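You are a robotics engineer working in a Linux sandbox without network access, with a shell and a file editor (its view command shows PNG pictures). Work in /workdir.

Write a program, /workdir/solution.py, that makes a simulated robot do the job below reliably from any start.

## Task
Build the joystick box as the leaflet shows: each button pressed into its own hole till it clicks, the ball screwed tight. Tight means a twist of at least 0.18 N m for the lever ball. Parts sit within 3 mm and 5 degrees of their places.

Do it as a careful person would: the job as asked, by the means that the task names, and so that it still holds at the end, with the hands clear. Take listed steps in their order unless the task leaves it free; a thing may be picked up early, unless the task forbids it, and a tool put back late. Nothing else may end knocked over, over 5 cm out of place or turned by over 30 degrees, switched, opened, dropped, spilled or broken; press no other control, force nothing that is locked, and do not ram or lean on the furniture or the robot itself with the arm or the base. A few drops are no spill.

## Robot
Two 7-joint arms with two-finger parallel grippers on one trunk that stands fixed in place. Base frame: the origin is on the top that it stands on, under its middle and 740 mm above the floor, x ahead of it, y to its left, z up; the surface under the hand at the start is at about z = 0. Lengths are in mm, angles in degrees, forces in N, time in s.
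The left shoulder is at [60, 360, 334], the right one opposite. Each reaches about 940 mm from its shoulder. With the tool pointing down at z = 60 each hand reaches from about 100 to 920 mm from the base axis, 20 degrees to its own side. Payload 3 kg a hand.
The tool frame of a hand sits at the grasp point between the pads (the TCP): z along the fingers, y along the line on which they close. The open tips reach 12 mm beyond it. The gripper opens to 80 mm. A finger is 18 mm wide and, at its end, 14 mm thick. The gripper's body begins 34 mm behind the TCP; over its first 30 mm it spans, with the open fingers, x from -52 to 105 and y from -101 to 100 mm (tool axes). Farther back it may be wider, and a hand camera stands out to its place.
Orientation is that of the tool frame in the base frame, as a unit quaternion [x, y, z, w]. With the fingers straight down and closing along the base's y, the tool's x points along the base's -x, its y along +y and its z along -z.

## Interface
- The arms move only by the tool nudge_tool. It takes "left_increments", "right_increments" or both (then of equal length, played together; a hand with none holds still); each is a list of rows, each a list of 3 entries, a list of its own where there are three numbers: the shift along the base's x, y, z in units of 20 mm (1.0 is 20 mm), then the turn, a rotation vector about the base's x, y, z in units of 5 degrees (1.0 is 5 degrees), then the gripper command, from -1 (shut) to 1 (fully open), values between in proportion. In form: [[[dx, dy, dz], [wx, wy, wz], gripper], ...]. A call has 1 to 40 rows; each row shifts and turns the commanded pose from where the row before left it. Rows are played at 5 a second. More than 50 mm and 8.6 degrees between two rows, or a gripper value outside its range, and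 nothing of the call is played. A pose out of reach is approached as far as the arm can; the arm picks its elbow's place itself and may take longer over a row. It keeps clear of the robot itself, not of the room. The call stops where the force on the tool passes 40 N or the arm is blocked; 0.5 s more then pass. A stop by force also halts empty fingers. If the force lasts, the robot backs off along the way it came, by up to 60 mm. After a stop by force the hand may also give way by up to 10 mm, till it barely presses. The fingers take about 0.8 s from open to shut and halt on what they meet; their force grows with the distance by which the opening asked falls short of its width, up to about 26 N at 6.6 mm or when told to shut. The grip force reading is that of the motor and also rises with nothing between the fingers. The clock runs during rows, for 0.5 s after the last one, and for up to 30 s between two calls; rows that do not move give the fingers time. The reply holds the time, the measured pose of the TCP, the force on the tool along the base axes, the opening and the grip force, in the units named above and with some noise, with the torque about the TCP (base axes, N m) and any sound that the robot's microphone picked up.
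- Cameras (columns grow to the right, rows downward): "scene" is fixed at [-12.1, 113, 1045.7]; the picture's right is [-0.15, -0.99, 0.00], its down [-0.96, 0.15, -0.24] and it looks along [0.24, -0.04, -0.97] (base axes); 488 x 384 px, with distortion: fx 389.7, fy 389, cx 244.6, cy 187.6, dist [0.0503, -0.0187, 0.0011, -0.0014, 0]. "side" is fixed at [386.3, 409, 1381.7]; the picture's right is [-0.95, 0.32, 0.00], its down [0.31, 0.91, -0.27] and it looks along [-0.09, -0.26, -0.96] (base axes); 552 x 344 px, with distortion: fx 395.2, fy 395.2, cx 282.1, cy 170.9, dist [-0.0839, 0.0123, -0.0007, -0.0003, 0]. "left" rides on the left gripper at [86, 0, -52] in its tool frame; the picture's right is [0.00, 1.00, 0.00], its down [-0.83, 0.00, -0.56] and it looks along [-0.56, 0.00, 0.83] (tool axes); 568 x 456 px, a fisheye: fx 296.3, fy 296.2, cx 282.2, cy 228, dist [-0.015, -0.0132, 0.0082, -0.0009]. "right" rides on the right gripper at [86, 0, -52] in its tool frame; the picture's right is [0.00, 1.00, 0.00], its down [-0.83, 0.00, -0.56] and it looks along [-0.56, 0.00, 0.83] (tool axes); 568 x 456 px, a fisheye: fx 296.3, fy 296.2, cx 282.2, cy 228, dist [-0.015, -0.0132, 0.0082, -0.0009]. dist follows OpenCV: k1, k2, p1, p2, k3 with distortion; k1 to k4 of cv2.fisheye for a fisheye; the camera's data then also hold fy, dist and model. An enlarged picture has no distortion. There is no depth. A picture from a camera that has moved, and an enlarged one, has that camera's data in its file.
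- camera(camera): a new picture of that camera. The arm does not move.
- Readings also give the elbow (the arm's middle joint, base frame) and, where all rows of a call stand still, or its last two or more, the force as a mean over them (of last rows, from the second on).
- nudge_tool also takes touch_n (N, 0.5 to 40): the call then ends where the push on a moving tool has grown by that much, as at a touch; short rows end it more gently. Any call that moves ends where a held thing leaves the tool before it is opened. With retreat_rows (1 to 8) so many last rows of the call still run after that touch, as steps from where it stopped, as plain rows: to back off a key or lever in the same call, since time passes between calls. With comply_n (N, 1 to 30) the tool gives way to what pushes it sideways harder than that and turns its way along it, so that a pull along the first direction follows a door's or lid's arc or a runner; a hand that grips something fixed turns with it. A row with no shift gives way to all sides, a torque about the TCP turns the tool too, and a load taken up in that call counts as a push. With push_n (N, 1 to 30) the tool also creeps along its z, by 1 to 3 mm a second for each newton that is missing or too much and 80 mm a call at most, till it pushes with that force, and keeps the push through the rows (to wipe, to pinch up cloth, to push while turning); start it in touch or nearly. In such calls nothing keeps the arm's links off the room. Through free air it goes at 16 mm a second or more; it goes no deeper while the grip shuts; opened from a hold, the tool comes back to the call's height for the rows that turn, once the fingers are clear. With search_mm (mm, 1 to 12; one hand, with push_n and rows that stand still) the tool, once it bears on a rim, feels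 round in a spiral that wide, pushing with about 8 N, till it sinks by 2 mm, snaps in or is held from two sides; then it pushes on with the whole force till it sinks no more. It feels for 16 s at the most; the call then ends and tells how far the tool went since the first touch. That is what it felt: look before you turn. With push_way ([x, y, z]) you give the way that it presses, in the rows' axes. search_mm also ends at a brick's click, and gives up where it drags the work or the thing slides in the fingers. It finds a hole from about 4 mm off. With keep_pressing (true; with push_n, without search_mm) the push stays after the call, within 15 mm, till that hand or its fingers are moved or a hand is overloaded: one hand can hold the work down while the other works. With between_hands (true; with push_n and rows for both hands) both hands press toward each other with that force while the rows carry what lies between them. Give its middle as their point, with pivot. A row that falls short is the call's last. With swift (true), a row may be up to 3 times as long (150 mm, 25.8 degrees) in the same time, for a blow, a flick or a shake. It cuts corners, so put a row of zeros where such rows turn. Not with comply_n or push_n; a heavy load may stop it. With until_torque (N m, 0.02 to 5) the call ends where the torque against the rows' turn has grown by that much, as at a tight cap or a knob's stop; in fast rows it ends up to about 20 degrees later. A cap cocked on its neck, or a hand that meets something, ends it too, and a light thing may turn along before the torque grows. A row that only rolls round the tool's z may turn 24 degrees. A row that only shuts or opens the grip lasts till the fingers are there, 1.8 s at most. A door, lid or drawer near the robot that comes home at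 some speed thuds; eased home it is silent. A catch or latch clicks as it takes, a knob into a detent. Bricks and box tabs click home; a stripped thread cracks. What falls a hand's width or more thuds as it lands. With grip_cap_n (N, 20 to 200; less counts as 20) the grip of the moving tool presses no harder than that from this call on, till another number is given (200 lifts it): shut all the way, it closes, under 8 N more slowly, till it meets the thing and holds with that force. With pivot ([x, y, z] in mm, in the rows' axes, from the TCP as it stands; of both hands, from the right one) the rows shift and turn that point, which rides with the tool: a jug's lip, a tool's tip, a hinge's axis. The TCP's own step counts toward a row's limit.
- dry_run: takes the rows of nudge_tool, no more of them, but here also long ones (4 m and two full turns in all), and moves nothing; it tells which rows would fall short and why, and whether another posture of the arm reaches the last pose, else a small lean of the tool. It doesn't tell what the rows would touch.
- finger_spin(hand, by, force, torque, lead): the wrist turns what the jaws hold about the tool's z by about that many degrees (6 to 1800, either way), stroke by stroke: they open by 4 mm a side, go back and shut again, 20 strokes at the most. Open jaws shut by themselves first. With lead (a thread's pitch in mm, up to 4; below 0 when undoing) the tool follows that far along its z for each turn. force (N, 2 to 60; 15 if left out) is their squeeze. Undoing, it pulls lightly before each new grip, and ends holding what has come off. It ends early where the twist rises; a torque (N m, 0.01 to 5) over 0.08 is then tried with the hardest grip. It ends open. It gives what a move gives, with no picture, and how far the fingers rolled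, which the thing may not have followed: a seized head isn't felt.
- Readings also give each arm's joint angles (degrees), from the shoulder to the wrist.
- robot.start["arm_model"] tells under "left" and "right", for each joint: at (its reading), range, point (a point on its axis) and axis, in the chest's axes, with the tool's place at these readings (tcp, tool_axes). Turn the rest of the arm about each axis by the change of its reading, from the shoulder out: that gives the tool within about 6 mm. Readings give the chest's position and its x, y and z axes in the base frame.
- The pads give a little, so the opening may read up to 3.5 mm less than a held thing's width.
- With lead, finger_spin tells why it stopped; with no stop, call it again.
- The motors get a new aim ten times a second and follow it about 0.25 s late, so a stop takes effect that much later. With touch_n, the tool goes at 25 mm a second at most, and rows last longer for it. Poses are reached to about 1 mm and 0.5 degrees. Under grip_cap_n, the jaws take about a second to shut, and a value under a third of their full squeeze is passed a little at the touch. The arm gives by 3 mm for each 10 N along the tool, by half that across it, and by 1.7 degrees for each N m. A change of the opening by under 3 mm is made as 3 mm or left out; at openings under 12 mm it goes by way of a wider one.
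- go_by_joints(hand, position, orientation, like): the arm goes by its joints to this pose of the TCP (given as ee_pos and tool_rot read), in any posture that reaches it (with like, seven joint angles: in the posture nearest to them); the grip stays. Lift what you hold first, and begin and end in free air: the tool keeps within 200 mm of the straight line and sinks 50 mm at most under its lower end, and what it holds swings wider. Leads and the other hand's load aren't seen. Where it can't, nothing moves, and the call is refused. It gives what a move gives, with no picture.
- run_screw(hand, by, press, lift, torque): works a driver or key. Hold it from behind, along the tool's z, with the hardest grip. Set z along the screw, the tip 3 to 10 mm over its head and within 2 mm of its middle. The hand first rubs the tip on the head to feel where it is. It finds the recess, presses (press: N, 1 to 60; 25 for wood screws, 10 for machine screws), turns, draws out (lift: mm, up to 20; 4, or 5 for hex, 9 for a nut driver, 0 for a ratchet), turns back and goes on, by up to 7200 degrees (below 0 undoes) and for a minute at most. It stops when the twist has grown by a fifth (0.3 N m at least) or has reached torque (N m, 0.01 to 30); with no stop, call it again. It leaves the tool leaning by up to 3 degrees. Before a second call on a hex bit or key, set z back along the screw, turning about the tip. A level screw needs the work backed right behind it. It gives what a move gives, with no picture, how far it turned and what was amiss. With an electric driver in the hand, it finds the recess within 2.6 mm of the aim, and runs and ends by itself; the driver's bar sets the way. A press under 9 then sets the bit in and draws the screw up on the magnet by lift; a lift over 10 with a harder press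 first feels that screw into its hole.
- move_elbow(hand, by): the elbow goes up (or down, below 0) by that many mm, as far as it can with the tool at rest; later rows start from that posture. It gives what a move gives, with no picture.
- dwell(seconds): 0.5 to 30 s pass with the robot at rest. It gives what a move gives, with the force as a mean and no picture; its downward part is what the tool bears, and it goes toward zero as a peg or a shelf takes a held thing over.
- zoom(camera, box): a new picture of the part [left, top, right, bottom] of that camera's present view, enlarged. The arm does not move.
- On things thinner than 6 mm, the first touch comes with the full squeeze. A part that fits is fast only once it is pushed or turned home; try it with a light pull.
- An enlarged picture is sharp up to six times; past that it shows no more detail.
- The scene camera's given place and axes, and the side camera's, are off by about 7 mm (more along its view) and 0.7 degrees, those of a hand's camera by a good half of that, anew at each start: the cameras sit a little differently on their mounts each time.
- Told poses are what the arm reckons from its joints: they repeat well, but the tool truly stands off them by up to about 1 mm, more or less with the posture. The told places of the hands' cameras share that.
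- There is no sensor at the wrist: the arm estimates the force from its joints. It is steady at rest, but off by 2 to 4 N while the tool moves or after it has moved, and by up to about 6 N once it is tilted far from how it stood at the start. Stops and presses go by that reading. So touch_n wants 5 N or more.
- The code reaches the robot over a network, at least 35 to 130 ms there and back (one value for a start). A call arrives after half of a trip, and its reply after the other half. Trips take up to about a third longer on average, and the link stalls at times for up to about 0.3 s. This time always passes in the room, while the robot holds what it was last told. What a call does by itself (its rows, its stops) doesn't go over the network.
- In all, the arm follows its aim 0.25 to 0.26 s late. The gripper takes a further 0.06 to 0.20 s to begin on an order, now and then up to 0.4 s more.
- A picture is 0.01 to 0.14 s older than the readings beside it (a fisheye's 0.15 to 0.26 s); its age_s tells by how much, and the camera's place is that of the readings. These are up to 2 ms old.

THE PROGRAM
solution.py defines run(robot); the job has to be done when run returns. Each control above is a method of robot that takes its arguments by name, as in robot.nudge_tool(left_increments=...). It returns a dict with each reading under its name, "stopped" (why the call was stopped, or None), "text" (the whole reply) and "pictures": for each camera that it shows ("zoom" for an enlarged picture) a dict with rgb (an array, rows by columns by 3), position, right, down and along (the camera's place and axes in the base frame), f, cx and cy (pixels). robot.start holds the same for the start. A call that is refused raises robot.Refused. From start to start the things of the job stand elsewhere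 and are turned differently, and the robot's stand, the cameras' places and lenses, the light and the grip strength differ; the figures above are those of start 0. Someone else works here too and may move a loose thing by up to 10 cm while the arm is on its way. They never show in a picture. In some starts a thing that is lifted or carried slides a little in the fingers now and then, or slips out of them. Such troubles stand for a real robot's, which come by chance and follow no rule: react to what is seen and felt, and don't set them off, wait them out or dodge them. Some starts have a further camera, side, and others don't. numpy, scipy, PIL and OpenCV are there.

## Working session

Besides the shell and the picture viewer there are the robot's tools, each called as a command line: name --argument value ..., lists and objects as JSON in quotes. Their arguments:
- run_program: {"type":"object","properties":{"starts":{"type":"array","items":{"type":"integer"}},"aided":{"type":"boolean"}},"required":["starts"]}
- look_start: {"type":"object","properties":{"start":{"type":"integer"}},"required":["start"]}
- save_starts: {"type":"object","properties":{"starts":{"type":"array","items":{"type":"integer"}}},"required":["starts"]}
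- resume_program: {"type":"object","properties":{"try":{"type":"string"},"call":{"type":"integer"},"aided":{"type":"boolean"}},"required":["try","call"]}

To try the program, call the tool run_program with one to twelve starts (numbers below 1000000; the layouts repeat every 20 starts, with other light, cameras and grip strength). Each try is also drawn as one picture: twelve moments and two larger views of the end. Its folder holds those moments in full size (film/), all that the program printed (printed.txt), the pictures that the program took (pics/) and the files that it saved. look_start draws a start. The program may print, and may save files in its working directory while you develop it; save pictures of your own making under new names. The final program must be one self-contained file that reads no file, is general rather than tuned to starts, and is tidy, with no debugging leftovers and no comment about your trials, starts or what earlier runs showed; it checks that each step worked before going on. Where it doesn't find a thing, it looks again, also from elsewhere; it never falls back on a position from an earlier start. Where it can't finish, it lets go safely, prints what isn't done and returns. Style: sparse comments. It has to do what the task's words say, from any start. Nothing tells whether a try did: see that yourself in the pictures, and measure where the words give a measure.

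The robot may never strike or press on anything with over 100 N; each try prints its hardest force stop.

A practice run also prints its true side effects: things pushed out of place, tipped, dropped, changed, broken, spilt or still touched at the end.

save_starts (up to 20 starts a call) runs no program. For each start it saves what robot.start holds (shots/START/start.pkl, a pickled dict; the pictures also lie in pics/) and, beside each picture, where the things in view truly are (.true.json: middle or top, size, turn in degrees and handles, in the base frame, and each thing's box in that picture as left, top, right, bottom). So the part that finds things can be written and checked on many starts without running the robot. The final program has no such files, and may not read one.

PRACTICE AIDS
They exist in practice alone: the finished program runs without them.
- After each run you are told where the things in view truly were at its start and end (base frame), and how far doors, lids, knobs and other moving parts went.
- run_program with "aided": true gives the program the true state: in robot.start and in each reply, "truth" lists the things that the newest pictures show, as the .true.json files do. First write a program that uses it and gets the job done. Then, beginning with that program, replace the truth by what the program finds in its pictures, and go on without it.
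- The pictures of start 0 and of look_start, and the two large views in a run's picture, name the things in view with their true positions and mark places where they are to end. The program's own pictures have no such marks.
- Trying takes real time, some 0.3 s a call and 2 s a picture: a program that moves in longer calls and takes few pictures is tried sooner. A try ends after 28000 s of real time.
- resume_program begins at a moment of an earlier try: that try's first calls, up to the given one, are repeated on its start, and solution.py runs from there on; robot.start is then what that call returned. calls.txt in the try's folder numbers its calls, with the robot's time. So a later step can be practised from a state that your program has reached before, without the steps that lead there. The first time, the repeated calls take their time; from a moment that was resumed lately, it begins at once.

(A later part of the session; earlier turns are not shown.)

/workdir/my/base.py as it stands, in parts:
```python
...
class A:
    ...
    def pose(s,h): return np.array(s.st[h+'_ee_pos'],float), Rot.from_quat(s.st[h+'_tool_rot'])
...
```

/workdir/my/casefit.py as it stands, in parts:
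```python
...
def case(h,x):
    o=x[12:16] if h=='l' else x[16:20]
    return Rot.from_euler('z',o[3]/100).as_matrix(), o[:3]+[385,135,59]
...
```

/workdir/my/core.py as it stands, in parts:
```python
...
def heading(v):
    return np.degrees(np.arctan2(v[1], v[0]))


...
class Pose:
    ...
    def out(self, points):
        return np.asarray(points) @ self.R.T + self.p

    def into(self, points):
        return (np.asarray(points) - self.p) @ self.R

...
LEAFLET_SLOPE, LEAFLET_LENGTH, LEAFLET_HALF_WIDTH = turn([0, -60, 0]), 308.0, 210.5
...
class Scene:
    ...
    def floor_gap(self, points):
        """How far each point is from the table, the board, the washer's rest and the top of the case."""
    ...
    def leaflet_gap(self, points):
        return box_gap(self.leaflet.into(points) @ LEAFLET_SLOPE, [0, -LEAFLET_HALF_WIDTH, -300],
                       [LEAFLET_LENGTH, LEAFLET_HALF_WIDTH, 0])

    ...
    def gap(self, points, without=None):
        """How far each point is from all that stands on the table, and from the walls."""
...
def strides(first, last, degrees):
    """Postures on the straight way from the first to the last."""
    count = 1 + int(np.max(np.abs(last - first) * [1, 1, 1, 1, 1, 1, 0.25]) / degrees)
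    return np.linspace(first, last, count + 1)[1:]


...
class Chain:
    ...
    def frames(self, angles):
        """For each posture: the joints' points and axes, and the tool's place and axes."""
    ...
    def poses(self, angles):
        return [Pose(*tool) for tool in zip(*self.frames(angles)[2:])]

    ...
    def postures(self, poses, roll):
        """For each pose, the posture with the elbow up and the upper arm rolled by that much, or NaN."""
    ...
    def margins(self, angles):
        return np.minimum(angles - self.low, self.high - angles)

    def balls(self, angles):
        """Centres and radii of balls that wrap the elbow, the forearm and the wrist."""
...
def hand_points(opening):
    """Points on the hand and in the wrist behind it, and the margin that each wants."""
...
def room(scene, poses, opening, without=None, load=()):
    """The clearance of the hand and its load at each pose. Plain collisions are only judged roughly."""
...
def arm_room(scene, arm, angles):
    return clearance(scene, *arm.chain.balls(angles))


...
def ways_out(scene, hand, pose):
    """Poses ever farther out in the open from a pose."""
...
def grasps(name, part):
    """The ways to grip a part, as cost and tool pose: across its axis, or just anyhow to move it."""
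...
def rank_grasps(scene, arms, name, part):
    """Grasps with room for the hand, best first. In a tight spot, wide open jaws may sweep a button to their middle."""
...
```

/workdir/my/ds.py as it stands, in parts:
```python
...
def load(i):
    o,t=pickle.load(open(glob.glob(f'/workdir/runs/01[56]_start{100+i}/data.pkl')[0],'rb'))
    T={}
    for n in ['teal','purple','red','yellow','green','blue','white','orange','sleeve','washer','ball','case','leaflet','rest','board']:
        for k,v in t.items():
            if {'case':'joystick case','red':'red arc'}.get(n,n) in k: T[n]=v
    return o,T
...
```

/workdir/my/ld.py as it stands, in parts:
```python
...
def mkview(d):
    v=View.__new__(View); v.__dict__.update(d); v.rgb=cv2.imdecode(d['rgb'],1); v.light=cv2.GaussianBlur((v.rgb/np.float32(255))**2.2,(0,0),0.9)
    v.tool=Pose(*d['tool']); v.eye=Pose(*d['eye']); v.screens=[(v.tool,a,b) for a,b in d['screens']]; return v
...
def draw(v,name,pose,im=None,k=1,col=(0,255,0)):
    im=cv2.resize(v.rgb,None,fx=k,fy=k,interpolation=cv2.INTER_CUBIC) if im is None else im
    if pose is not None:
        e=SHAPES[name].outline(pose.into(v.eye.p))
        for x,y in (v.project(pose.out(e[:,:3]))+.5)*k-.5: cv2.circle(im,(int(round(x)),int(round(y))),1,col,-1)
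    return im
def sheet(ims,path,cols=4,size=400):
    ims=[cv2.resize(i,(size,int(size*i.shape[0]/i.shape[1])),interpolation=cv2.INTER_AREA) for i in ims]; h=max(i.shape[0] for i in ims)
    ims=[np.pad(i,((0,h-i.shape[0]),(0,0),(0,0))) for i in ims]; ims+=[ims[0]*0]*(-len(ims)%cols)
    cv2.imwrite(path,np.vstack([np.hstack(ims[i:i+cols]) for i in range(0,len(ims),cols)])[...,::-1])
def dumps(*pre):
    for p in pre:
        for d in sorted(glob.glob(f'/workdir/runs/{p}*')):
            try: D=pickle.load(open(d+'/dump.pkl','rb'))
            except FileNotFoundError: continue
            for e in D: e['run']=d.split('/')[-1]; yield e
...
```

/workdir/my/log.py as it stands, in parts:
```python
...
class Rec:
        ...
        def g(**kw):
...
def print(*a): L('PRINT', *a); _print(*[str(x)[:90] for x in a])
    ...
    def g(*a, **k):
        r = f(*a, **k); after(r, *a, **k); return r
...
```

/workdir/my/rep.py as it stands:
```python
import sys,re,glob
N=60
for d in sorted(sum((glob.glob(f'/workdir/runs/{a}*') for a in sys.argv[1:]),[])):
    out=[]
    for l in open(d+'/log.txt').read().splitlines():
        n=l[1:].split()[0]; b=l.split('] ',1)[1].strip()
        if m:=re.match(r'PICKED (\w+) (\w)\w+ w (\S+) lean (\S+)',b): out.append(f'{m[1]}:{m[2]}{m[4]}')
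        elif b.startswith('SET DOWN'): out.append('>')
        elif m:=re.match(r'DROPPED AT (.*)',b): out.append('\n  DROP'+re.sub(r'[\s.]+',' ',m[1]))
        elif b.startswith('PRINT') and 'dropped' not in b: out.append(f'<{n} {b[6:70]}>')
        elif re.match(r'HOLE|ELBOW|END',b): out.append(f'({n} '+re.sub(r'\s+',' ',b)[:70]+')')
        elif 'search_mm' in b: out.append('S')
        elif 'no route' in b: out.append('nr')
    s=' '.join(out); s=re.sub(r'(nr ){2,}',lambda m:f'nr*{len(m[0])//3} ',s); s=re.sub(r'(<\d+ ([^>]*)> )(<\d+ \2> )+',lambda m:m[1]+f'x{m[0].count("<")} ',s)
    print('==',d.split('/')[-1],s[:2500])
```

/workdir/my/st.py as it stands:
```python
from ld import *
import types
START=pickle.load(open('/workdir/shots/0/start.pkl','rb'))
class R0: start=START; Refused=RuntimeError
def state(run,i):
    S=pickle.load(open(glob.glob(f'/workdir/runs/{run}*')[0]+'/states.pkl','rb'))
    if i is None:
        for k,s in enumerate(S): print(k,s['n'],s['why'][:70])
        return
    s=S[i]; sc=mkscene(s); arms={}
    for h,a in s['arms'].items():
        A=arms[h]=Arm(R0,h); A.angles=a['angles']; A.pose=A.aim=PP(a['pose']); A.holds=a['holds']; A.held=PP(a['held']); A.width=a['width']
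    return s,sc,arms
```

run_program --starts '[640,643,646,648,652,659]' --aided true

```text
start 640: the simulator could not run this start; take another

start 643: the program ran to its end; ended at 2120 s after 1579 calls; force stops 0; side effects: none; picture: runs/036_start643/film.png
truly, at the start (base frame, mm): shaft sleeve middle [505.0, 216.0, 25.0], turned 128.0 degrees; dust washer middle [325.0, 311.0, 22.0], turned 90.0 degrees; large red arcade button middle [198.0, -265.0, 15.0], turned -46.0 degrees; large yellow arcade button middle [402.0, -281.0, 24.0], turned 164.0 degrees; large green arcade button middle [176.0, -37.0, 15.0], turned -112.0 degrees; large blue arcade button middle [331.0, -175.0, 24.0], turned 1.0 degrees; large white arcade button middle [116.0, -164.0, 15.0], turned 163.0 degrees; large orange arcade button middle [332.0, -339.0, 15.0], turned 44.0 degrees; small teal arcade button middle [492.0, -244.0, 24.0], turned -8.0 degrees; small purple arcade button middle [520.0, -6.0, 24.0], turned -116.0 degrees; lever ball middle [383.0, 389.0, 26.0], turned -13.0 degrees; joystick box leaflet middle [650.0, 85.0, 133.0], turned -90.0 degrees; joystick case middle [385.0, 85.0, 55.0], turned -90.0 degrees; grey project board middle [375.0, 85.0, 5.0], turned -90.0 degrees; peg rest middle [325.0, 345.0, 17.0], turned -90.0 degrees
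truly, at the end (base frame, mm): shaft sleeve middle [374.0, 172.0, 75.0], turned -143.0 degrees; dust washer middle [361.0, 276.0, 10.0], turned -88.0 degrees; large red arcade button middle [390.0, 81.0, 54.0], turned -46.0 degrees; large yellow arcade button middle [402.0, 39.0, 54.0], turned 171.0 degrees; large green arcade button middle [87.0, -19.0, 15.0], turned -95.0 degrees; large blue arcade button middle [346.0, 80.0, 54.0], turned -77.0 degrees; large white arcade button middle [358.0, 39.0, 54.0], turned 173.0 degrees; large orange arcade button middle [354.0, -3.0, 54.0], turned -11.0 degrees; small teal arcade button middle [444.0, 129.0, 54.0], turned 33.0 degrees; small purple arcade button middle [444.0, 89.0, 54.0], turned -24.0 degrees; lever ball middle [374.0, 173.0, 107.0], turned 92.0 degrees
GAVE UP green
GAVE UP washer

start 646: the program ran to its end; ended at 2507 s after 1884 calls; force stops 0; side effects: none; picture: runs/036_start646/film.png
truly, at the start (base frame, mm): shaft sleeve middle [519.0, 55.0, 25.0], turned 80.0 degrees; dust washer middle [325.0, 211.0, 22.0], turned 90.0 degrees; large red arcade button middle [248.0, -399.0, 24.0], turned -180.0 degrees; large yellow arcade button middle [365.0, -403.0, 24.0], turned -41.0 degrees; large green arcade button middle [155.0, -122.0, 15.0], turned 83.0 degrees; large blue arcade button middle [336.0, -265.0, 24.0], turned -119.0 degrees; large white arcade button middle [108.0, -232.0, 15.0], turned 30.0 degrees; large orange arcade button middle [480.0, -339.0, 24.0], turned 81.0 degrees; small teal arcade button middle [518.0, -269.0, 24.0], turned 78.0 degrees; small purple arcade button middle [512.0, -79.0, 24.0], turned -70.0 degrees; lever ball middle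 [424.0, 333.0, 26.0], turned -70.0 degrees; joystick box leaflet middle [656.0, -27.0, 133.0], turned -90.0 degrees; joystick case middle [385.0, -15.0, 55.0], turned -90.0 degrees; grey project board middle [375.0, -15.0, 5.0], turned -90.0 degrees; peg rest middle [325.0, 245.0, 17.0], turned -90.0 degrees
truly, at the end (base frame, mm): shaft sleeve middle [373.0, 70.0, 75.0], turned 39.0 degrees; dust washer middle [372.0, 70.0, 60.0], turned 89.0 degrees; large red arcade button middle [390.0, -22.0, 54.0], turned -57.0 degrees; large yellow arcade button middle [402.0, -64.0, 54.0], turned -10.0 degrees; large green arcade button middle [398.0, -106.0, 54.0], turned -156.0 degrees; large blue arcade button middle [346.0, -22.0, 54.0], turned 155.0 degrees; large white arcade button middle [358.0, -64.0, 54.0], turned 153.0 degrees; large orange arcade button middle [354.0, -106.0, 54.0], turned 57.0 degrees; small teal arcade button middle [545.0, -66.0, 13.0], turned 6.0 degrees; small purple arcade button middle [444.0, -14.0, 54.0], turned -53.0 degrees; lever ball middle [647.0, 197.0, 17.0], turned 151.0 degrees
GAVE UP teal
GAVE UP ball

start 648: the program ran to its end; ended at 1799 s after 1464 calls; force stops 0; side effects: none; picture: runs/036_start648/film.png
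truly, at the start (base frame, mm): shaft sleeve middle [474.0, 269.0, 25.0], turned 5.0 degrees; dust washer middle [325.0, 311.0, 22.0], turned 90.0 degrees; large red arcade button middle [264.0, -302.0, 24.0], turned -85.0 degrees; large yellow arcade button middle [439.0, -148.0, 24.0], turned -93.0 degrees; large green arcade button middle [238.0, -65.0, 24.0], turned 73.0 degrees; large blue arcade button middle [386.0, -162.0, 24.0], turned -116.0 degrees; large white arcade button middle [90.0, -137.0, 15.0], turned 2.0 degrees; large orange arcade button middle [494.0, -222.0, 24.0], turned 34.0 degrees; small teal arcade button middle [452.0, -290.0, 24.0], turned 120.0 degrees; small purple arcade button middle [519.0, 76.0, 24.0], turned -109.0 degrees; lever ball middle [397.0, 304.0, 26.0], turned -163.0 degrees; joystick box leaflet middle [650.0, 85.0, 133.0], turned -90.0 degrees; joystick case middle [385.0, 85.0, 55.0], turned -90.0 degrees; grey project board middle [375.0, 85.0, 5.0], turned -90.0 degrees; peg rest middle [325.0, 345.0, 17.0], turned -90.0 degrees
truly, at the end (base frame, mm): shaft sleeve middle [374.0, 173.0, 75.0], turned -158.0 degrees; dust washer middle [374.0, 173.0, 60.0], turned 103.0 degrees; large red arcade button middle [390.0, 81.0, 54.0], turned 146.0 degrees; large yellow arcade button middle [402.0, 39.0, 54.0], turned -84.0 degrees; large green arcade button middle [399.0, -3.0, 54.0], turned 79.0 degrees; large blue arcade button middle [346.0, 81.0, 54.0], turned -138.0 degrees; large white arcade button middle [358.0, 39.0, 54.0], turned -55.0 degrees; large orange arcade button middle [355.0, -3.0, 54.0], turned -18.0 degrees; small teal arcade button middle [444.0, 129.0, 54.0], turned -70.0 degrees; small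 purple arcade button middle [444.0, 89.0, 54.0], turned -4.0 degrees; lever ball middle [374.0, 173.0, 107.0], turned -165.0 degrees

start 652: the simulator could not run this start; take another

start 659: the program ran to its end; ended at 3539 s after 2884 calls; force stops 0; side effects: as red on the floor; stick leaflet is still touched; picture: runs/036_start659/film.png
truly, at the start (base frame, mm): shaft sleeve middle [421.0, 279.0, 25.0], turned -79.0 degrees; dust washer middle [325.0, 311.0, 22.0], turned 90.0 degrees; large red arcade button middle [107.0, -192.0, 15.0], turned -111.0 degrees; large yellow arcade button middle [336.0, -125.0, 24.0], turned -179.0 degrees; large green arcade button middle [252.0, -80.0, 24.0], turned 90.0 degrees; large blue arcade button middle [442.0, -302.0, 24.0], turned -128.0 degrees; large white arcade button middle [291.0, -265.0, 24.0], turned -141.0 degrees; large orange arcade button middle [500.0, -183.0, 24.0], turned -88.0 degrees; small teal arcade button middle [400.0, -207.0, 24.0], turned 45.0 degrees; small purple arcade button middle [435.0, -125.0, 24.0], turned 90.0 degrees; lever ball middle [269.0, 445.0, 26.0], turned -97.0 degrees; joystick box leaflet middle [645.0, 73.0, 133.0], turned -92.0 degrees; joystick case middle [385.0, 85.0, 55.0], turned -90.0 degrees; grey project board middle [375.0, 85.0, 5.0], turned -90.0 degrees; peg rest middle [325.0, 345.0, 17.0], turned -90.0 degrees
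truly, at the end (base frame, mm): shaft sleeve middle [375.0, 173.0, 75.0], turned -112.0 degrees; dust washer middle [348.0, 270.0, 10.0], turned 85.0 degrees; large red arcade button middle [-164.0, -102.0, -725.0], turned 37.0 degrees; large yellow arcade button middle [402.0, 39.0, 54.0], turned 85.0 degrees; large green arcade button middle [398.0, -3.0, 54.0], turned 26.0 degrees; large blue arcade button middle [346.0, 81.0, 54.0], turned -79.0 degrees; large white arcade button middle [358.0, 39.0, 54.0], turned -41.0 degrees; large orange arcade button middle [354.0, -3.0, 54.0], turned -126.0 degrees; small teal arcade button middle [444.0, 129.0, 54.0], turned 45.0 degrees; small purple arcade button middle [444.0, 89.0, 54.0], turned -136.0 degrees; lever ball middle [405.0, 387.0, 25.0], turned -176.0 degrees; peg rest middle [325.0, 345.0, 17.0], turned -90.0 degrees; joystick case middle [386.0, 85.0, 55.0], turned -90.0 degrees; grey project board middle [375.0, 85.0, 5.0], turned -90.0 degrees; joystick box leaflet middle [655.0, 70.0, 133.0], turned -92.0 degrees
GAVE UP red
GAVE UP washer
GAVE UP ball
```

```bash
cd /workdir; ls -d runs/036*; python3 my/rep.py 036_start643 036_start646 036_start659 036_start648 | awk '{ if (length($0)>75 || /^==/) print }' | cut -c1-520; free -m
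```

```text
runs/036_start640
runs/036_start643
runs/036_start646
runs/036_start648
runs/036_start652
runs/036_start659
== 036_start643 teal:r0 
  DROP[ 87 -19 15 ] 180 <550 the green part cannot be reached> x11 <684 GAVE UP green> blue:l0 
  DROP[ 412 -146 24 ] 180 orange:l-135 > nr <1095 the orange part is no longer where it was seen> orange:l65 > orange:l0 sleeve:l0 
  DROP[361 276 10 ] 180 <1318 the washer part cannot be reached> x11 <1398 GAVE UP washer> ball:l0 
  DROP[461 184 76 ] 58 ball:l0 (1481 HOLE [ 4. -7.2 -5.6] tilt 110 110) > ball:l-0 (1527 HOLE [-2. 0.9 -9.7] tilt 73 73) > ball:l-0 (1579 END 9 cpu 655 mem 776)
== 036_start646 teal:r0 
  DROP[539 -90 13 ] 82 <194 the teal part was not gripped> <217 the teal part cannot be reached> x10 <415 GAVE UP teal> purple:r-0 
  DROP[ 265 -210 24 ] 180 red:l-135 <705 the red part slipped out of the fingers> red:l60 > red:l0 yellow:r10 
  DROP[ 353 -103 72 ] 75 blue:l45 > blue:l0 (1275 ELBOW left [ 56.2 30.5 26.5 128.7 8.9 17.8 -60.3] gap -5) white:l-20 
  DROP[ 432 -200 24 ] 0 orange:r0 <1502 the sleeve part slipped out of the fingers> sleeve:l-0 <1540 the sleeve part slipped out of the fingers> sleeve:l10 washer:r5 
  DROP[647 197 17 ] 107 <1735 the ball part cannot be reached> x11 <1865 GAVE UP ball> (1884 END 9 cpu 928 mem 924)
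== 036_start648 teal:r0 
  DROP[507 -24 24 ] 180 teal:r-170 > teal:r160 > teal:r60 > teal:r0 purple:r-0 
  DROP[336 213 75 ] 158 ball:r150 (1325 HOLE [ 4. -3. 8.7] tilt 118 115) > ball:r-55 (1370 HOLE [-8. 1. -5.9] tilt 103 106) > ball:r-0 (1417 HOLE [-2. -0.5 -9.8] tilt 74 74) > ball:r0 (1464 END 11 cpu 362 mem 454)
== 036_start659 teal:r-0 
  DROP[448 -99 24 ] 180 purple:r155 > purple:r-80 > purple:l65 > purple:l0 red:l-5 
  DROP[-164 -102 -725 ] 180 <536 the red part was not found> x11 <1174 GAVE UP red> yellow:l0 
  DROP[ 269 -177 25 ] 83 green:l65 > green:l-0 <1492 the green part slipped out of the fingers> green:l0 blue:r0 
  DROP[348 270 10 ] 0 <2114 the washer part cannot be reached> x11 <2424 GAVE UP washer> ball:l45 <2479 stopped in row 10 (left hand): the arm was blocked; the commande> nr*131 <2516 there is no place to put the ball part down> nr*131 <2553 there is no place to put the ball part down> nr*131 <2589 there is no place to put the ball part down> nr*131 <2625 there is no place to put the ball part down> nr*131 <2661 there is no place to put the ball part down> nr*131 <2698 there is no place to put the ball part down> nr
               total        used        free      shared  buff/cache   available
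Mem:            3984         289        3751          13         134        3695
Swap:              0           0           0
```

```bash
cd /workdir && for s in 640 652; do ls runs/036_start$s; tail -3 runs/036_start$s/log.txt | cut -c1-200; done; grep -n -B8 -A4 "arm was blocked; the c" runs/036_start659/log.txt | cut -c1-220 | head -24; grep -B3 "DROPPED AT \[-164\|DROPPED AT \[ *87\|DROPPED AT \[647\|DROPPED AT \[539" runs/036*/log.txt | grep "DROP\|PICKED" | cut -c1-160
```

```text
log.txt
pics
printed.txt
solution.py
states.pkl
[1723 1658] PICKED green left w 32.6 lean 0 q [ 66.5  17.4  -0.9 134.1   0.6  28.5 -47.3]
[1730 1675]   held [-0.3 -0.  13.3] -> [ 0.1  0.1 12.8] lean 0.0 -> 0.1 sup 0.80 err [ 0.1 -0.4  0.9] tilt 0.1 0
[1730 1675]   case [385.6 134.6  59.4] -0.2 sup 0.94 err [ 0.6 -0.4]
log.txt
pics
printed.txt
solution.py
states.pkl
[1033 1236]   examine purple  [425.1 -17.9  72.3] tilt 83 sup 0.08 err [-119.9 -102.9   59.3] 83
[1034 1236]   examine purple  [423.6   2.9  74.2] tilt 0 sup 0.09 err [-121.4  -82.1   61.2] 83
[1035 1236]   examine purple  [415.4 -45.9  72.5] tilt 81 sup 0.10 err [-129.6 -130.9   59.5] 83
607-[2430 2680]   examine washer  [348.8 269.9  10. ] tilt 0 sup 0.93 err [ 0.8 -0.1  0. ] 0
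608-[2431 2680]   examine ball  [269.8 444.8  25.7] tilt 0 sup 0.93 err [ 0.8 -0.2 -0.3] 0
609-[2431 2680]   examine red  [270.7 442.7  24.4] tilt 0 sup 0.41 err [434.7 544.7 749.4] 180
610-[2454 2704] SURVEY missing ['red']
611-[2468 2721]   examine ball like [269.5 445.   25.5] tilt 0 sup 0.96 err [ 0.5 -0.  -0.5] 0
612-[2470 2726]      nudge_tool {'touch_n': 10} [269.5, 445.1, 25.8] F [1.7, -0.5, -0.4] w 47.0 None  []
613-[2470 2726]     settled [-0.   0.1  0.3] aim [0. 0. 0.] rot [-0.1 -0.2  0. ]
614-[2473 2731] PICKED ball left w 33.3 lean 45 q [ -2.6  10.3  -4.5 152.9 -17.   60.4  -8.1]
615:[2479 2738]      nudge_tool {} [385.4, 423.3, 77.0] F [0.7, -1.9, -1.5] w 33.3 None stopped in row 10 (left hand): the arm was blocked; the commanded pose is now th []
616:[2479 2738] PRINT stopped in row 10 (left hand): the arm was blocked; the commanded pose is now the measured one
617-[2479 2738]     no route left [400. 270. 370.] tail [ 5.3 -0.   8.5]
618-[2484 2743]   examine red  [359.5 429.7  24.4] tilt 0 sup 0.20 err [523.5 531.7 749.4] 180
619-[2485 2743]   examine red  [353.9 445.7  25.5] tilt 83 sup 0.26 err [517.9 547.7 750.5] 180
620-[2486 2743]   examine red  [371.5 447.6  24. ] tilt 0 sup 0.16 err [535.5 549.6 749. ] 180
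--
2361-[2881 3505]     no route left [474.6 384.   77. ] tail [3.7 2.1 9.1]
2362-[2881 3505]     no route left [ 273.2 -165.5   77. ] tail [0.  4.2 9.1]
2363-[2881 3505]     no route left [474.4 384.1  77. ] tail [0.  4.2 9.1]
2364-[2881 3505]     no route left [474.6 383.9  77. ] tail [ 4.2 -0.   9.1]
2365-[2881 3505]     no route left [424.4 434.2  77. ] tail [-2.1  3.7  9.1]
2366-[2881 3505]     no route left [474.2 384.1  77. ] tail [-2.1  3.7  9.1]
2367-[2881 3505]     no route left [474.2 384.   77. ] tail [-3.7  2.1  9.1]
2368-[2881 3505]     no route left [424.5 434.2  77. ] tail [0.  4.2 9.1]
2369:[2882 3536]      nudge_tool {'touch_n': 6} [385.4, 423.1, 71.4] F [0.8, -0.6, -0.7] w 32.9 None stopped in row 4 (left hand): the arm was blocked; the commanded pose is now the []
runs/036_start643/log.txt-[518 599] PICKED green left w 32.7 lean -0 q [  9.   15.   58.2 152.1 -33.1  23.3 -60.6]
runs/036_start643/log.txt-[527 605] DROP green [332.7 -18.1 123.2]
runs/036_start643/log.txt:[532 612] DROPPED AT [ 87. -19.  15.] 180
runs/036_start646/log.txt-[141 149] PICKED teal right w 26.7 lean 0 q [ 17.5  11.5  -5.9 143.9   2.5  24.6 -49. ]
runs/036_start646/log.txt-[146 152] DROP teal [ 519.9 -208.7  140.9]
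runs/036_start646/log.txt:[151 158] DROPPED AT [539. -90.  13.] 82
runs/036_start646/log.txt-[1706 2291] PICKED ball left w 32.7 lean 0 q [ 13.    1.7  -8.5 162.3   1.   16.2 -49.4]
runs/036_start646/log.txt-[1712 2298] DROP ball [427.3 226.6 109.2]
runs/036_start646/log.txt:[1717 2304] DROPPED AT [647. 197.  17.] 107
runs/036_start659/log.txt-[458 506] DROP red [ 143.7 -165.7  130. ]
runs/036_start659/log.txt:[463 512] DROPPED AT [-164. -102. -725.] 180
```

View /workdir/runs/036_start659/film.png

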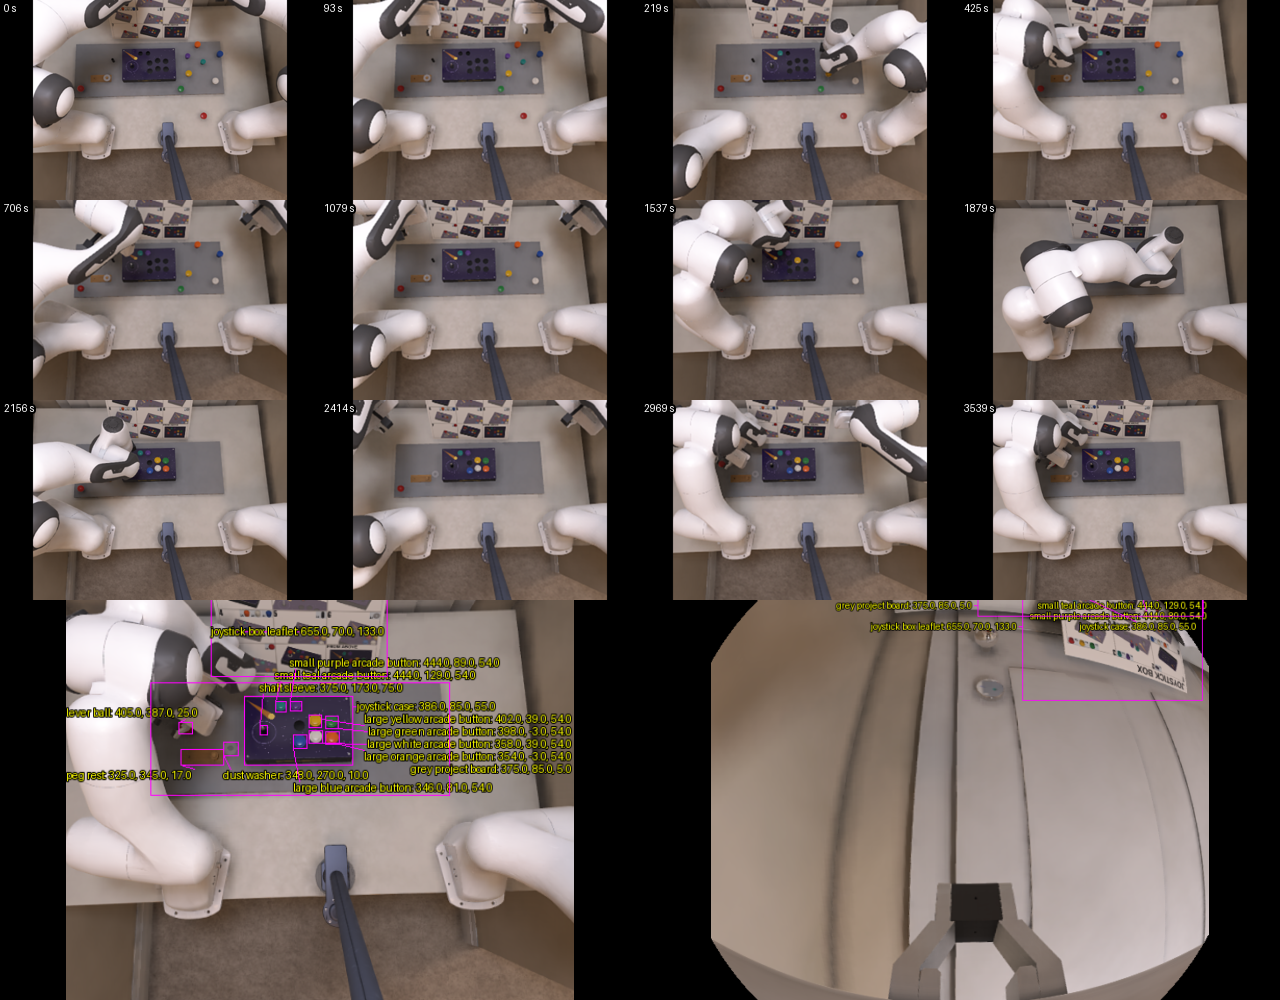

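```bash
cd /workdir/my && cat > d1.py <<'E'
from st import *
S=pickle.load(open('/workdir/runs/036_start659/states.pkl','rb'))
i=[k for k,s in enumerate(S) if 'blocked' in s['why']][0]
s,sc,arms=state('036_start659',i); a=arms['left']
print(s['n'],a.angles,a.pose.p,'tail',-a.pose.axis,'margins',a.chain.margins(a.angles))
print('leaflet',sc.leaflet.p,heading(sc.leaflet.R[:,0]),s['truth']['joystick box leaflet']['centre'])
c,r=a.chain.balls(a.angles[None]); print(c[0],sc.gap(c[0])-r, sc.leaflet_gap(c[0])-r)
P,m=hand_points(33); W=a.pose.out(P); g=sc.gap(W)-m; print(g[-5:],W[-5:],g[:-5].min())
pts,axes,_,_=a.chain.frames(a.angles[None]); print(pts[0],axes[0])
print('leaflet frame',(sc.leaflet.into(c[0])@LEAFLET_SLOPE))
E
python3 d1.py; sed -n '2470,2481p' ../runs/036_start659/calls.txt; grep -h "^\[247[3-9]" ../runs/036_start659/log.txt | cut -c1-200
```

```text
2479 [  9.3  37.8  -2.  121.9 -28.   96.2 -10.9] [385.4 423.3  77. ] tail [ 0.79 -0.58  0.19] margins [154.7  61.2 162.   52.1 136.   82.8 129.9]
leaflet [544.98  74.72  -0.02] -1.6153295207253369 [649.0, 72.0, 133.0]
[[321.72 365.91 534.12]
 [309.67 276.74 532.2 ]
 [418.63 310.92 370.51]
 [525.43 300.13 201.76]
 [489.42 247.32 189.94]
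 [441.56 260.84 276.14]] [168.02 167.92 199.97  54.14  68.58 136.83] [418.91 419.85 226.22  54.14  79.29 164.15]
[ 69.09  32.58 -10.43 -38.94 -38.95] [[491.95 344.65 103.21]
 [523.52 321.35 110.98]
 [555.09 298.04 118.74]
 [590.6  271.83 127.48]
 [614.28 254.35 133.31]] 38.90449641396906
[[ 59.76 360.22 334.  ]
 [ 59.76 360.22 334.  ]
 [250.89 329.03 583.75]
 [315.69 321.33 533.16]
 [525.43 300.13 201.76]
 [525.43 300.13 201.76]
 [464.11 365.61  96.31]] [[ 0.    0.   -1.  ]
 [ 0.16  0.99  0.  ]
 [-0.6   0.1  -0.79]
 [ 0.13  0.99  0.02]
 [-0.35  0.03  0.94]
 [ 0.55  0.81  0.18]
 [ 0.79 -0.58  0.19]]
leaflet frame [[346.89 284.78 467.45]
 [340.45 195.31 474.74]
 [254.41 232.55 300.41]
 [161.8  224.77 123.31]
 [134.31 170.97 147.29]
 [184.84 183.14 232.15]]
2470 2725.8 s nudge_tool
2471 2727.2 s nudge_tool
2472 2729.1 s nudge_tool
2473 2731.4 s nudge_tool
2474 2732.2 s dry_run
2475 2732.5 s dry_run
2476 2732.8 s dry_run
2477 2733.1 s dry_run
2478 2734.9 s nudge_tool
2479 2737.6 s nudge_tool
2480 2738.7 s dry_run
2481 2742.0 s nudge_tool
[2473 2731] PICKED ball left w 33.3 lean 45 q [ -2.6  10.3  -4.5 152.9 -17.   60.4  -8.1]
[2479 2738]      nudge_tool {} [385.4, 423.3, 77.0] F [0.7, -1.9, -1.5] w 33.3 None stopped in row 10 (left hand): the arm was blocked; the commanded pose is now th []
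[2479 2738] PRINT stopped in row 10 (left hand): the arm was blocked; the commanded pose is now the measured one
[2479 2738]     no route left [400. 270. 370.] tail [ 5.3 -0.   8.5]
```

```bash
cd /workdir/my && cat > d2.py <<'E'
from st import *
for run in ('036_start659','036_start643'):
    S=pickle.load(open(f'/workdir/runs/{run}/states.pkl','rb'))
    i=[k for k,s in enumerate(S) if 'washer part cannot' in s['why']][0]
    s,sc,arms=state(run,i); part=sc.loose['washer']; print(part.p,part.axis,sc.rest[0].p,heading(sc.rest[0].R[:,0]),sc.rest[1],sc.case.p)
    opts=list(grasps('washer',part)); tools=[t for _,t in opts]; g=room(sc,tools,50,'washer'); o=np.argsort(-g)[:6]
    P,m=hand_points(50)
    for k in o:
        t=tools[k]; W=t.out(P); a=sc.gap(W,'washer')-m; b=4*(sc.floor_gap(W)-m)
        print(f'{opts[k][0]:.1f} gap {g[k]:.1f}',t.p,'cam',t.R[:,0],'obst',P[a.argmin()],f'{a.min():.1f}','floor',P[b.argmin()],f'{b.min():.1f}')
    print(len(rank_grasps(sc,list(arms.values()),'washer',part)))
E
python3 d2.py
```

```text
[348.84 270.15  10.  ] [-0. -0.  1.] [325. 343.   0.] 89.99999999999999 [55. 21.] [386.32  85.11  58.4 ]
19.3 gap 0.4 [348.84 264.72  22.88] cam [ 0.    0.98 -0.17] obst [-52. -20. -43.] 14.9 floor [ 9. 25. 12.] 0.4
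22.7 gap 0.4 [348.84 266.66  23.85] cam [ 0.    0.94 -0.34] obst [-52. -20. -43.] 23.7 floor [ 9. 25. 12.] 0.4
24.3 gap 0.4 [347.89 267.86  24.18] cam [-0.35 -0.84  0.42] obst [  12. -102.  -34.] 4.9 floor [-9. 25. 12.] 0.4
22.7 gap 0.4 [347.51 266.93  23.85] cam [-0.36 -0.87  0.34] obst [  12. -102.  -34.] 1.7 floor [-9. 25. 12.] 0.4
19.3 gap 0.4 [348.13 264.77  22.88] cam [-0.13 -0.98  0.17] obst [  24. -102.  -34.] 6.7 floor [-9. 25. 12.] 0.4
22.7 gap 0.4 [350.58 267.13  23.85] cam [-0.47  0.81 -0.34] obst [-24.   -58.29 -34.  ] 5.3 floor [ 9. 25. 12.] 0.4
0
[360.89 275.81  10.  ] [ 0. -0.  1.] [325. 344.   0.] 89.99999999999999 [54. 21.] [385.08  84.79  58.64]
22.7 gap 1.2 [362.63 272.79  23.85] cam [-0.47  0.81 -0.34] obst [-24.   -72.86 -34.  ] 4.6 floor [ 9. 25. 12.] 1.2
22.7 gap 1.2 [362.22 272.59  23.85] cam [-0.36  0.87 -0.34] obst [-24.   -72.86 -34.  ] 9.2 floor [ 9. 25. 12.] 1.2
24.3 gap 1.2 [360.25 273.42  24.18] cam [-0.23 -0.88  0.42] obst [  24. -102.  -34.] 14.5 floor [-9. 25. 12.] 1.2
22.7 gap 1.2 [359.99 272.44  23.85] cam [-0.24 -0.91  0.34] obst [  24. -102.  -34.] 10.1 floor [-9. 25. 12.] 1.2
22.7 gap 1.2 [360.44 272.36  23.85] cam [-0.12 -0.93  0.34] obst [105. -16. -34.] 3.9 floor [-9. 25. 12.] 1.2
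24.3 gap 1.2 [360.57 273.36  24.18] cam [-0.12 -0.9   0.42] obst [105. -16. -34.] 9.8 floor [-9. 25. 12.] 1.2
0
```

```bash
cd /workdir/my; cat > d3.py <<'E'
from st import *
S=pickle.load(open('/workdir/runs/036_start659/states.pkl','rb'))
i=[k for k,s in enumerate(S) if 'blocked' in s['why']][0]
s,sc,arms=state('036_start659',i); a=arms['left']
for pose in ways_out(sc,'left',a.pose):
    q=a.chain.postures([pose],a.angles[2])
    if np.isnan(q).any(): print('nan',pose.p); continue
    st=strides(a.angles,q[0],2); print(pose.p,a.chain.margins(q).min(),room(sc,a.chain.poses(st),33)[:14].round(),arm_room(sc,a,st).min())
print(room(sc,[a.pose],33))
for run,n in (('036_start646','teal'),('036_start652','purple')):
    S=pickle.load(open(f'/workdir/runs/{run}/states.pkl','rb'))
    print([(k,s['why'][6:30]) for k,s in enumerate(S)][:7])
    ks=[k for k,s in enumerate(S) if n+' part cannot' in s['why']]
    if not ks: continue
    s,sc,arms=state(run,ks[0]); part=sc.loose[n]; print(part.p,part.axis,'leaflet',sc.leaflet.p,sc.leaflet.into(part.p),'case',sc.case.p)
    opts=list(grasps(n,part)); tools=[t for _,t in opts]; g=room(sc,tools,40,n); o=np.argsort(-g)[:4]
    P,m=hand_points(40)
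    for k in o:
        t=tools[k]; W=t.out(P); a=sc.gap(W,n)-m; b=4*(sc.floor_gap(W)-m)
        print(f'{opts[k][0]:.1f} gap {g[k]:.1f}',t.p,'cam',t.R[:,0],'obst',P[a.argmin()],f'{a.min():.1f}','floor',P[b.argmin()],f'{b.min():.1f}')
E
python3 d3.py; grep -m14 "teal" ../runs/036_start646/log.txt | tail -9 | cut -c1-150; grep -A12 "DROPPED AT \[539" ../runs/036_start646/log.txt | grep "nudge\|settled" | cut -c1-200; grep "DROPPED\|PRINT" ../runs/036_start652/log.txt | head -8 | cut -c1-120
```

```text
[385.4 423.3 150. ] 48.5973561299065 [-33. -28. -22. -16.  -9.  -2.] 59.746496440465705
[393.74 424.92 160.  ] 49.93676750404822 [-34. -29. -23. -17. -11.  -5.] 59.24062589809205
[452.64 436.38 260.  ] 61.35338084836923 [-10.  -9.  -8. -35. -33. -30. -26. -22. -17. -12.  -4.] 54.60670159441861
[482.09 442.11 280.  ] 29.263585754870178 [-34. -29. -22. -15.  -7.   2.  11.  21.  32.  43.  55.  67.  71.  76.] 61.13034093076047
[-10.43]
[(0, "ped teal',)"), (1, 'teal part was not grippe'), (2, 'teal part cannot be reac'), (3, 'teal part cannot be reac'), (4, 'teal part cannot be reac'), (5, 'teal part cannot be reac'), (6, 'teal part cannot be reac')]
[544.59 -67.79  13.12] [ 0.12 -0.99  0.12] leaflet [555.67 -27.65  -0.09] [-10.69 -40.24  13.21] case [385.7  -15.31  59.02]
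34.8 gap 0.5 [533.86 -67.79  28.12] cam [-1.    0.    0.09] obst [-52. -20. -43.] 0.5 floor [ 68. -16. -34.] 23.6
34.8 gap -1.1 [533.95 -66.39  28.12] cam [-0.99  0.13  0.09] obst [-52.  20. -43.] -1.1 floor [ 68. -16. -34.] 23.6
34.8 gap -1.3 [533.95 -69.19  28.12] cam [-0.99 -0.13  0.09] obst [-52. -20. -43.] -1.3 floor [ 68.     5.33 -34.  ] 23.6
27.6 gap -1.6 [533.42 -67.79  23.14] cam [-1.    0.    0.09] obst [-52. -20. -43.] -1.6 floor [ 68. -16. -34.] 3.7
[(0, "ped teal',)"), (1, "ped purple',)"), (2, 'purple part was not grip'), (3, 'purple part cannot be re'), (4, 'purple part was not grip'), (5, 'purple part was not grip'), (6, 'purple part was not foun')]
[541.62  85.89  16.24] [-0.43 -0.08 -0.9 ] leaflet [550.09  10.29  -0.12] [-7.65 75.68 16.36] case [384.52  85.49  59.21]
32.3 gap 1.1 [534.62  85.89  30.24] cam [-1.  0.  0.] obst [-52.  20. -43.] 1.1 floor [ 68. -16. -34.] 8.1
32.3 gap -0.5 [534.68  84.97  30.24] cam [-0.99 -0.13  0.  ] obst [-52. -20. -43.] -0.5 floor [ 68. -16. -34.] 8.1
32.3 gap -1.7 [534.86  84.07  30.24] cam [-0.97 -0.26  0.  ] obst [-52. -20. -43.] -1.7 floor [ 80.33 -16.   -34.  ] 8.1
32.3 gap -2.2 [534.68  86.8   30.24] cam [-0.99  0.13  0.  ] obst [ 92.67  16.   -34.  ] -2.2 floor [ 68. -16. -34.] 8.1
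[159 164]   examine teal  [537.3 -92.4  13.1] tilt 83 sup 0.59 err [-1.7 -2.4  0.1] 82
[182 203]   examine teal like [539.9 -91.   13.1] tilt 83 sup 0.67 err [ 0.9 -1.   0.1] 82
[189 210]   examine teal like [539.5 -91.1  13.2] tilt 83 sup 0.66 err [ 0.5 -1.1  0.2] 82
[194 220] PRINT the teal part was not gripped
[202 226]   examine teal  [544.6 -67.8  13.1] tilt 83 sup 0.72 err [-0.4 -1.8  0.1] 83
[217 226] PRINT the teal part cannot be reached
[225 257]   examine teal  [544.3 -67.7  13.1] tilt 83 sup 0.72 err [-0.7 -1.7  0.1] 83
[239 257] PRINT the teal part cannot be reached
[247 288]   examine teal  [544.4 -67.7  13.1] tilt 83 sup 0.72 err [-0.6 -1.7  0.1] 83
[145 149] DROPPED AT [ 389. -286.   24.] 0
[145 149] PRINT dropped teal
[250 267] DROPPED AT [540.  87.  17.] 111
[250 267] PRINT dropped purple
[290 320] PRINT the purple part was not gripped
[332 379] PRINT the purple part cannot be reached
[430 526] PRINT the purple part was not gripped
[515 646] PRINT the purple part was not gripped
```

```bash
cd /workdir && grep -B4 "teal part was not gripped" runs/036_start646/log.txt | cut -c1-210; grep -B4 "purple part was not gripped" runs/036_start652/log.txt | cut -c1-210; cd my; cat > d4.py <<'E'
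from ld import *
ims=[]
for e in dumps('036_start646','036_start652'):
    if e['kind']=='close' and e['name'] in('teal','purple') and e['pose'][0][0]>530 and len(ims)<6:
        v=mkview(e['view']); ims.append(draw(v,e['name'],Pose(*e['pose']))); print(e['run'],e['n'],e['pose'][0],e['pose'][1][:,2],v.tool.p,v.tool.R[:,0],v.tool.axis)
sheet(ims,'/tmp/g.png',3,330)
E
python3 d4.py
```

```text
[182 203]   examine teal like [539.9 -91.   13.1] tilt 83 sup 0.67 err [ 0.9 -1.   0.1] 82
[189 210]   examine teal like [539.5 -91.1  13.2] tilt 83 sup 0.66 err [ 0.5 -1.1  0.2] 82
[191 214]      nudge_tool {'touch_n': 10} [526.3, -76.9, 23.6] F [2.2, -1.4, 0.6] w 69.9 None  []
[191 214]     settled [-0.2  0.6  0.6] aim [0. 0. 0.] rot [-0.2 -0.3  0.3]
[194 220] PRINT the teal part was not gripped
[287 315]      nudge_tool {'touch_n': 10} [532.1, 87.2, 31.1] F [-1.2, 0.1, -0.9] w 40.0 None  []
[287 315]     settled [ 0.1 -0.1  0.2] aim [0. 0. 0.] rot [0.  0.1 0.2]
[288 316]     short left [ 2.7 -1.9  8.9] [-0.2 -0.4  0.1]
[290 320]     short left [-3.   1.9 -8.9] [0.3 0.4 0.2]
[290 320] PRINT the purple part was not gripped
--
[427 520]      nudge_tool {'touch_n': 10} [532.1, 86.4, 32.0] F [-1.6, 0.9, -0.9] w 40.0 None  []
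[427 520]     settled [0.4 0.4 0.6] aim [0. 0. 0.] rot [-0.2 -0.   0.1]
[428 522]     short left [ 3.2 -0.6  8.4] [-0.3 -0.6  0.1]
[430 526]     short left [-3.7  1.4 -8.4] [0.2 0.5 0. ]
[430 526] PRINT the purple part was not gripped
--
[512 641]      nudge_tool {'touch_n': 10} [530.7, 84.8, 30.2] F [-1.0, 0.3, -0.7] w 40.0 None  []
[512 641]     settled [-0.6  0.3 -0.4] aim [ 0.  0. -0.] rot [ 0.1  0.1 -0.1]
[513 642]     short left [ 2.7 -1.7  8.9] [-0.3 -0.5 -0.1]
[515 646]     short left [-2.6  1.3 -9.5] [ 0.4  0.4 -0.1]
[515 646] PRINT the purple part was not gripped
036_start646 182 [539.9  -91.05  13.1 ] [-0.1  -0.99  0.11] [531.5 -91.2  89. ] [-0.96  0.26  0.09] [-0.09  0.02 -1.  ]
036_start646 189 [539.49 -91.1   13.15] [-0.11 -0.99  0.13] [532.  -76.5  88.3] [-0.99 -0.13  0.09] [-0.09 -0.02 -1.  ]
```

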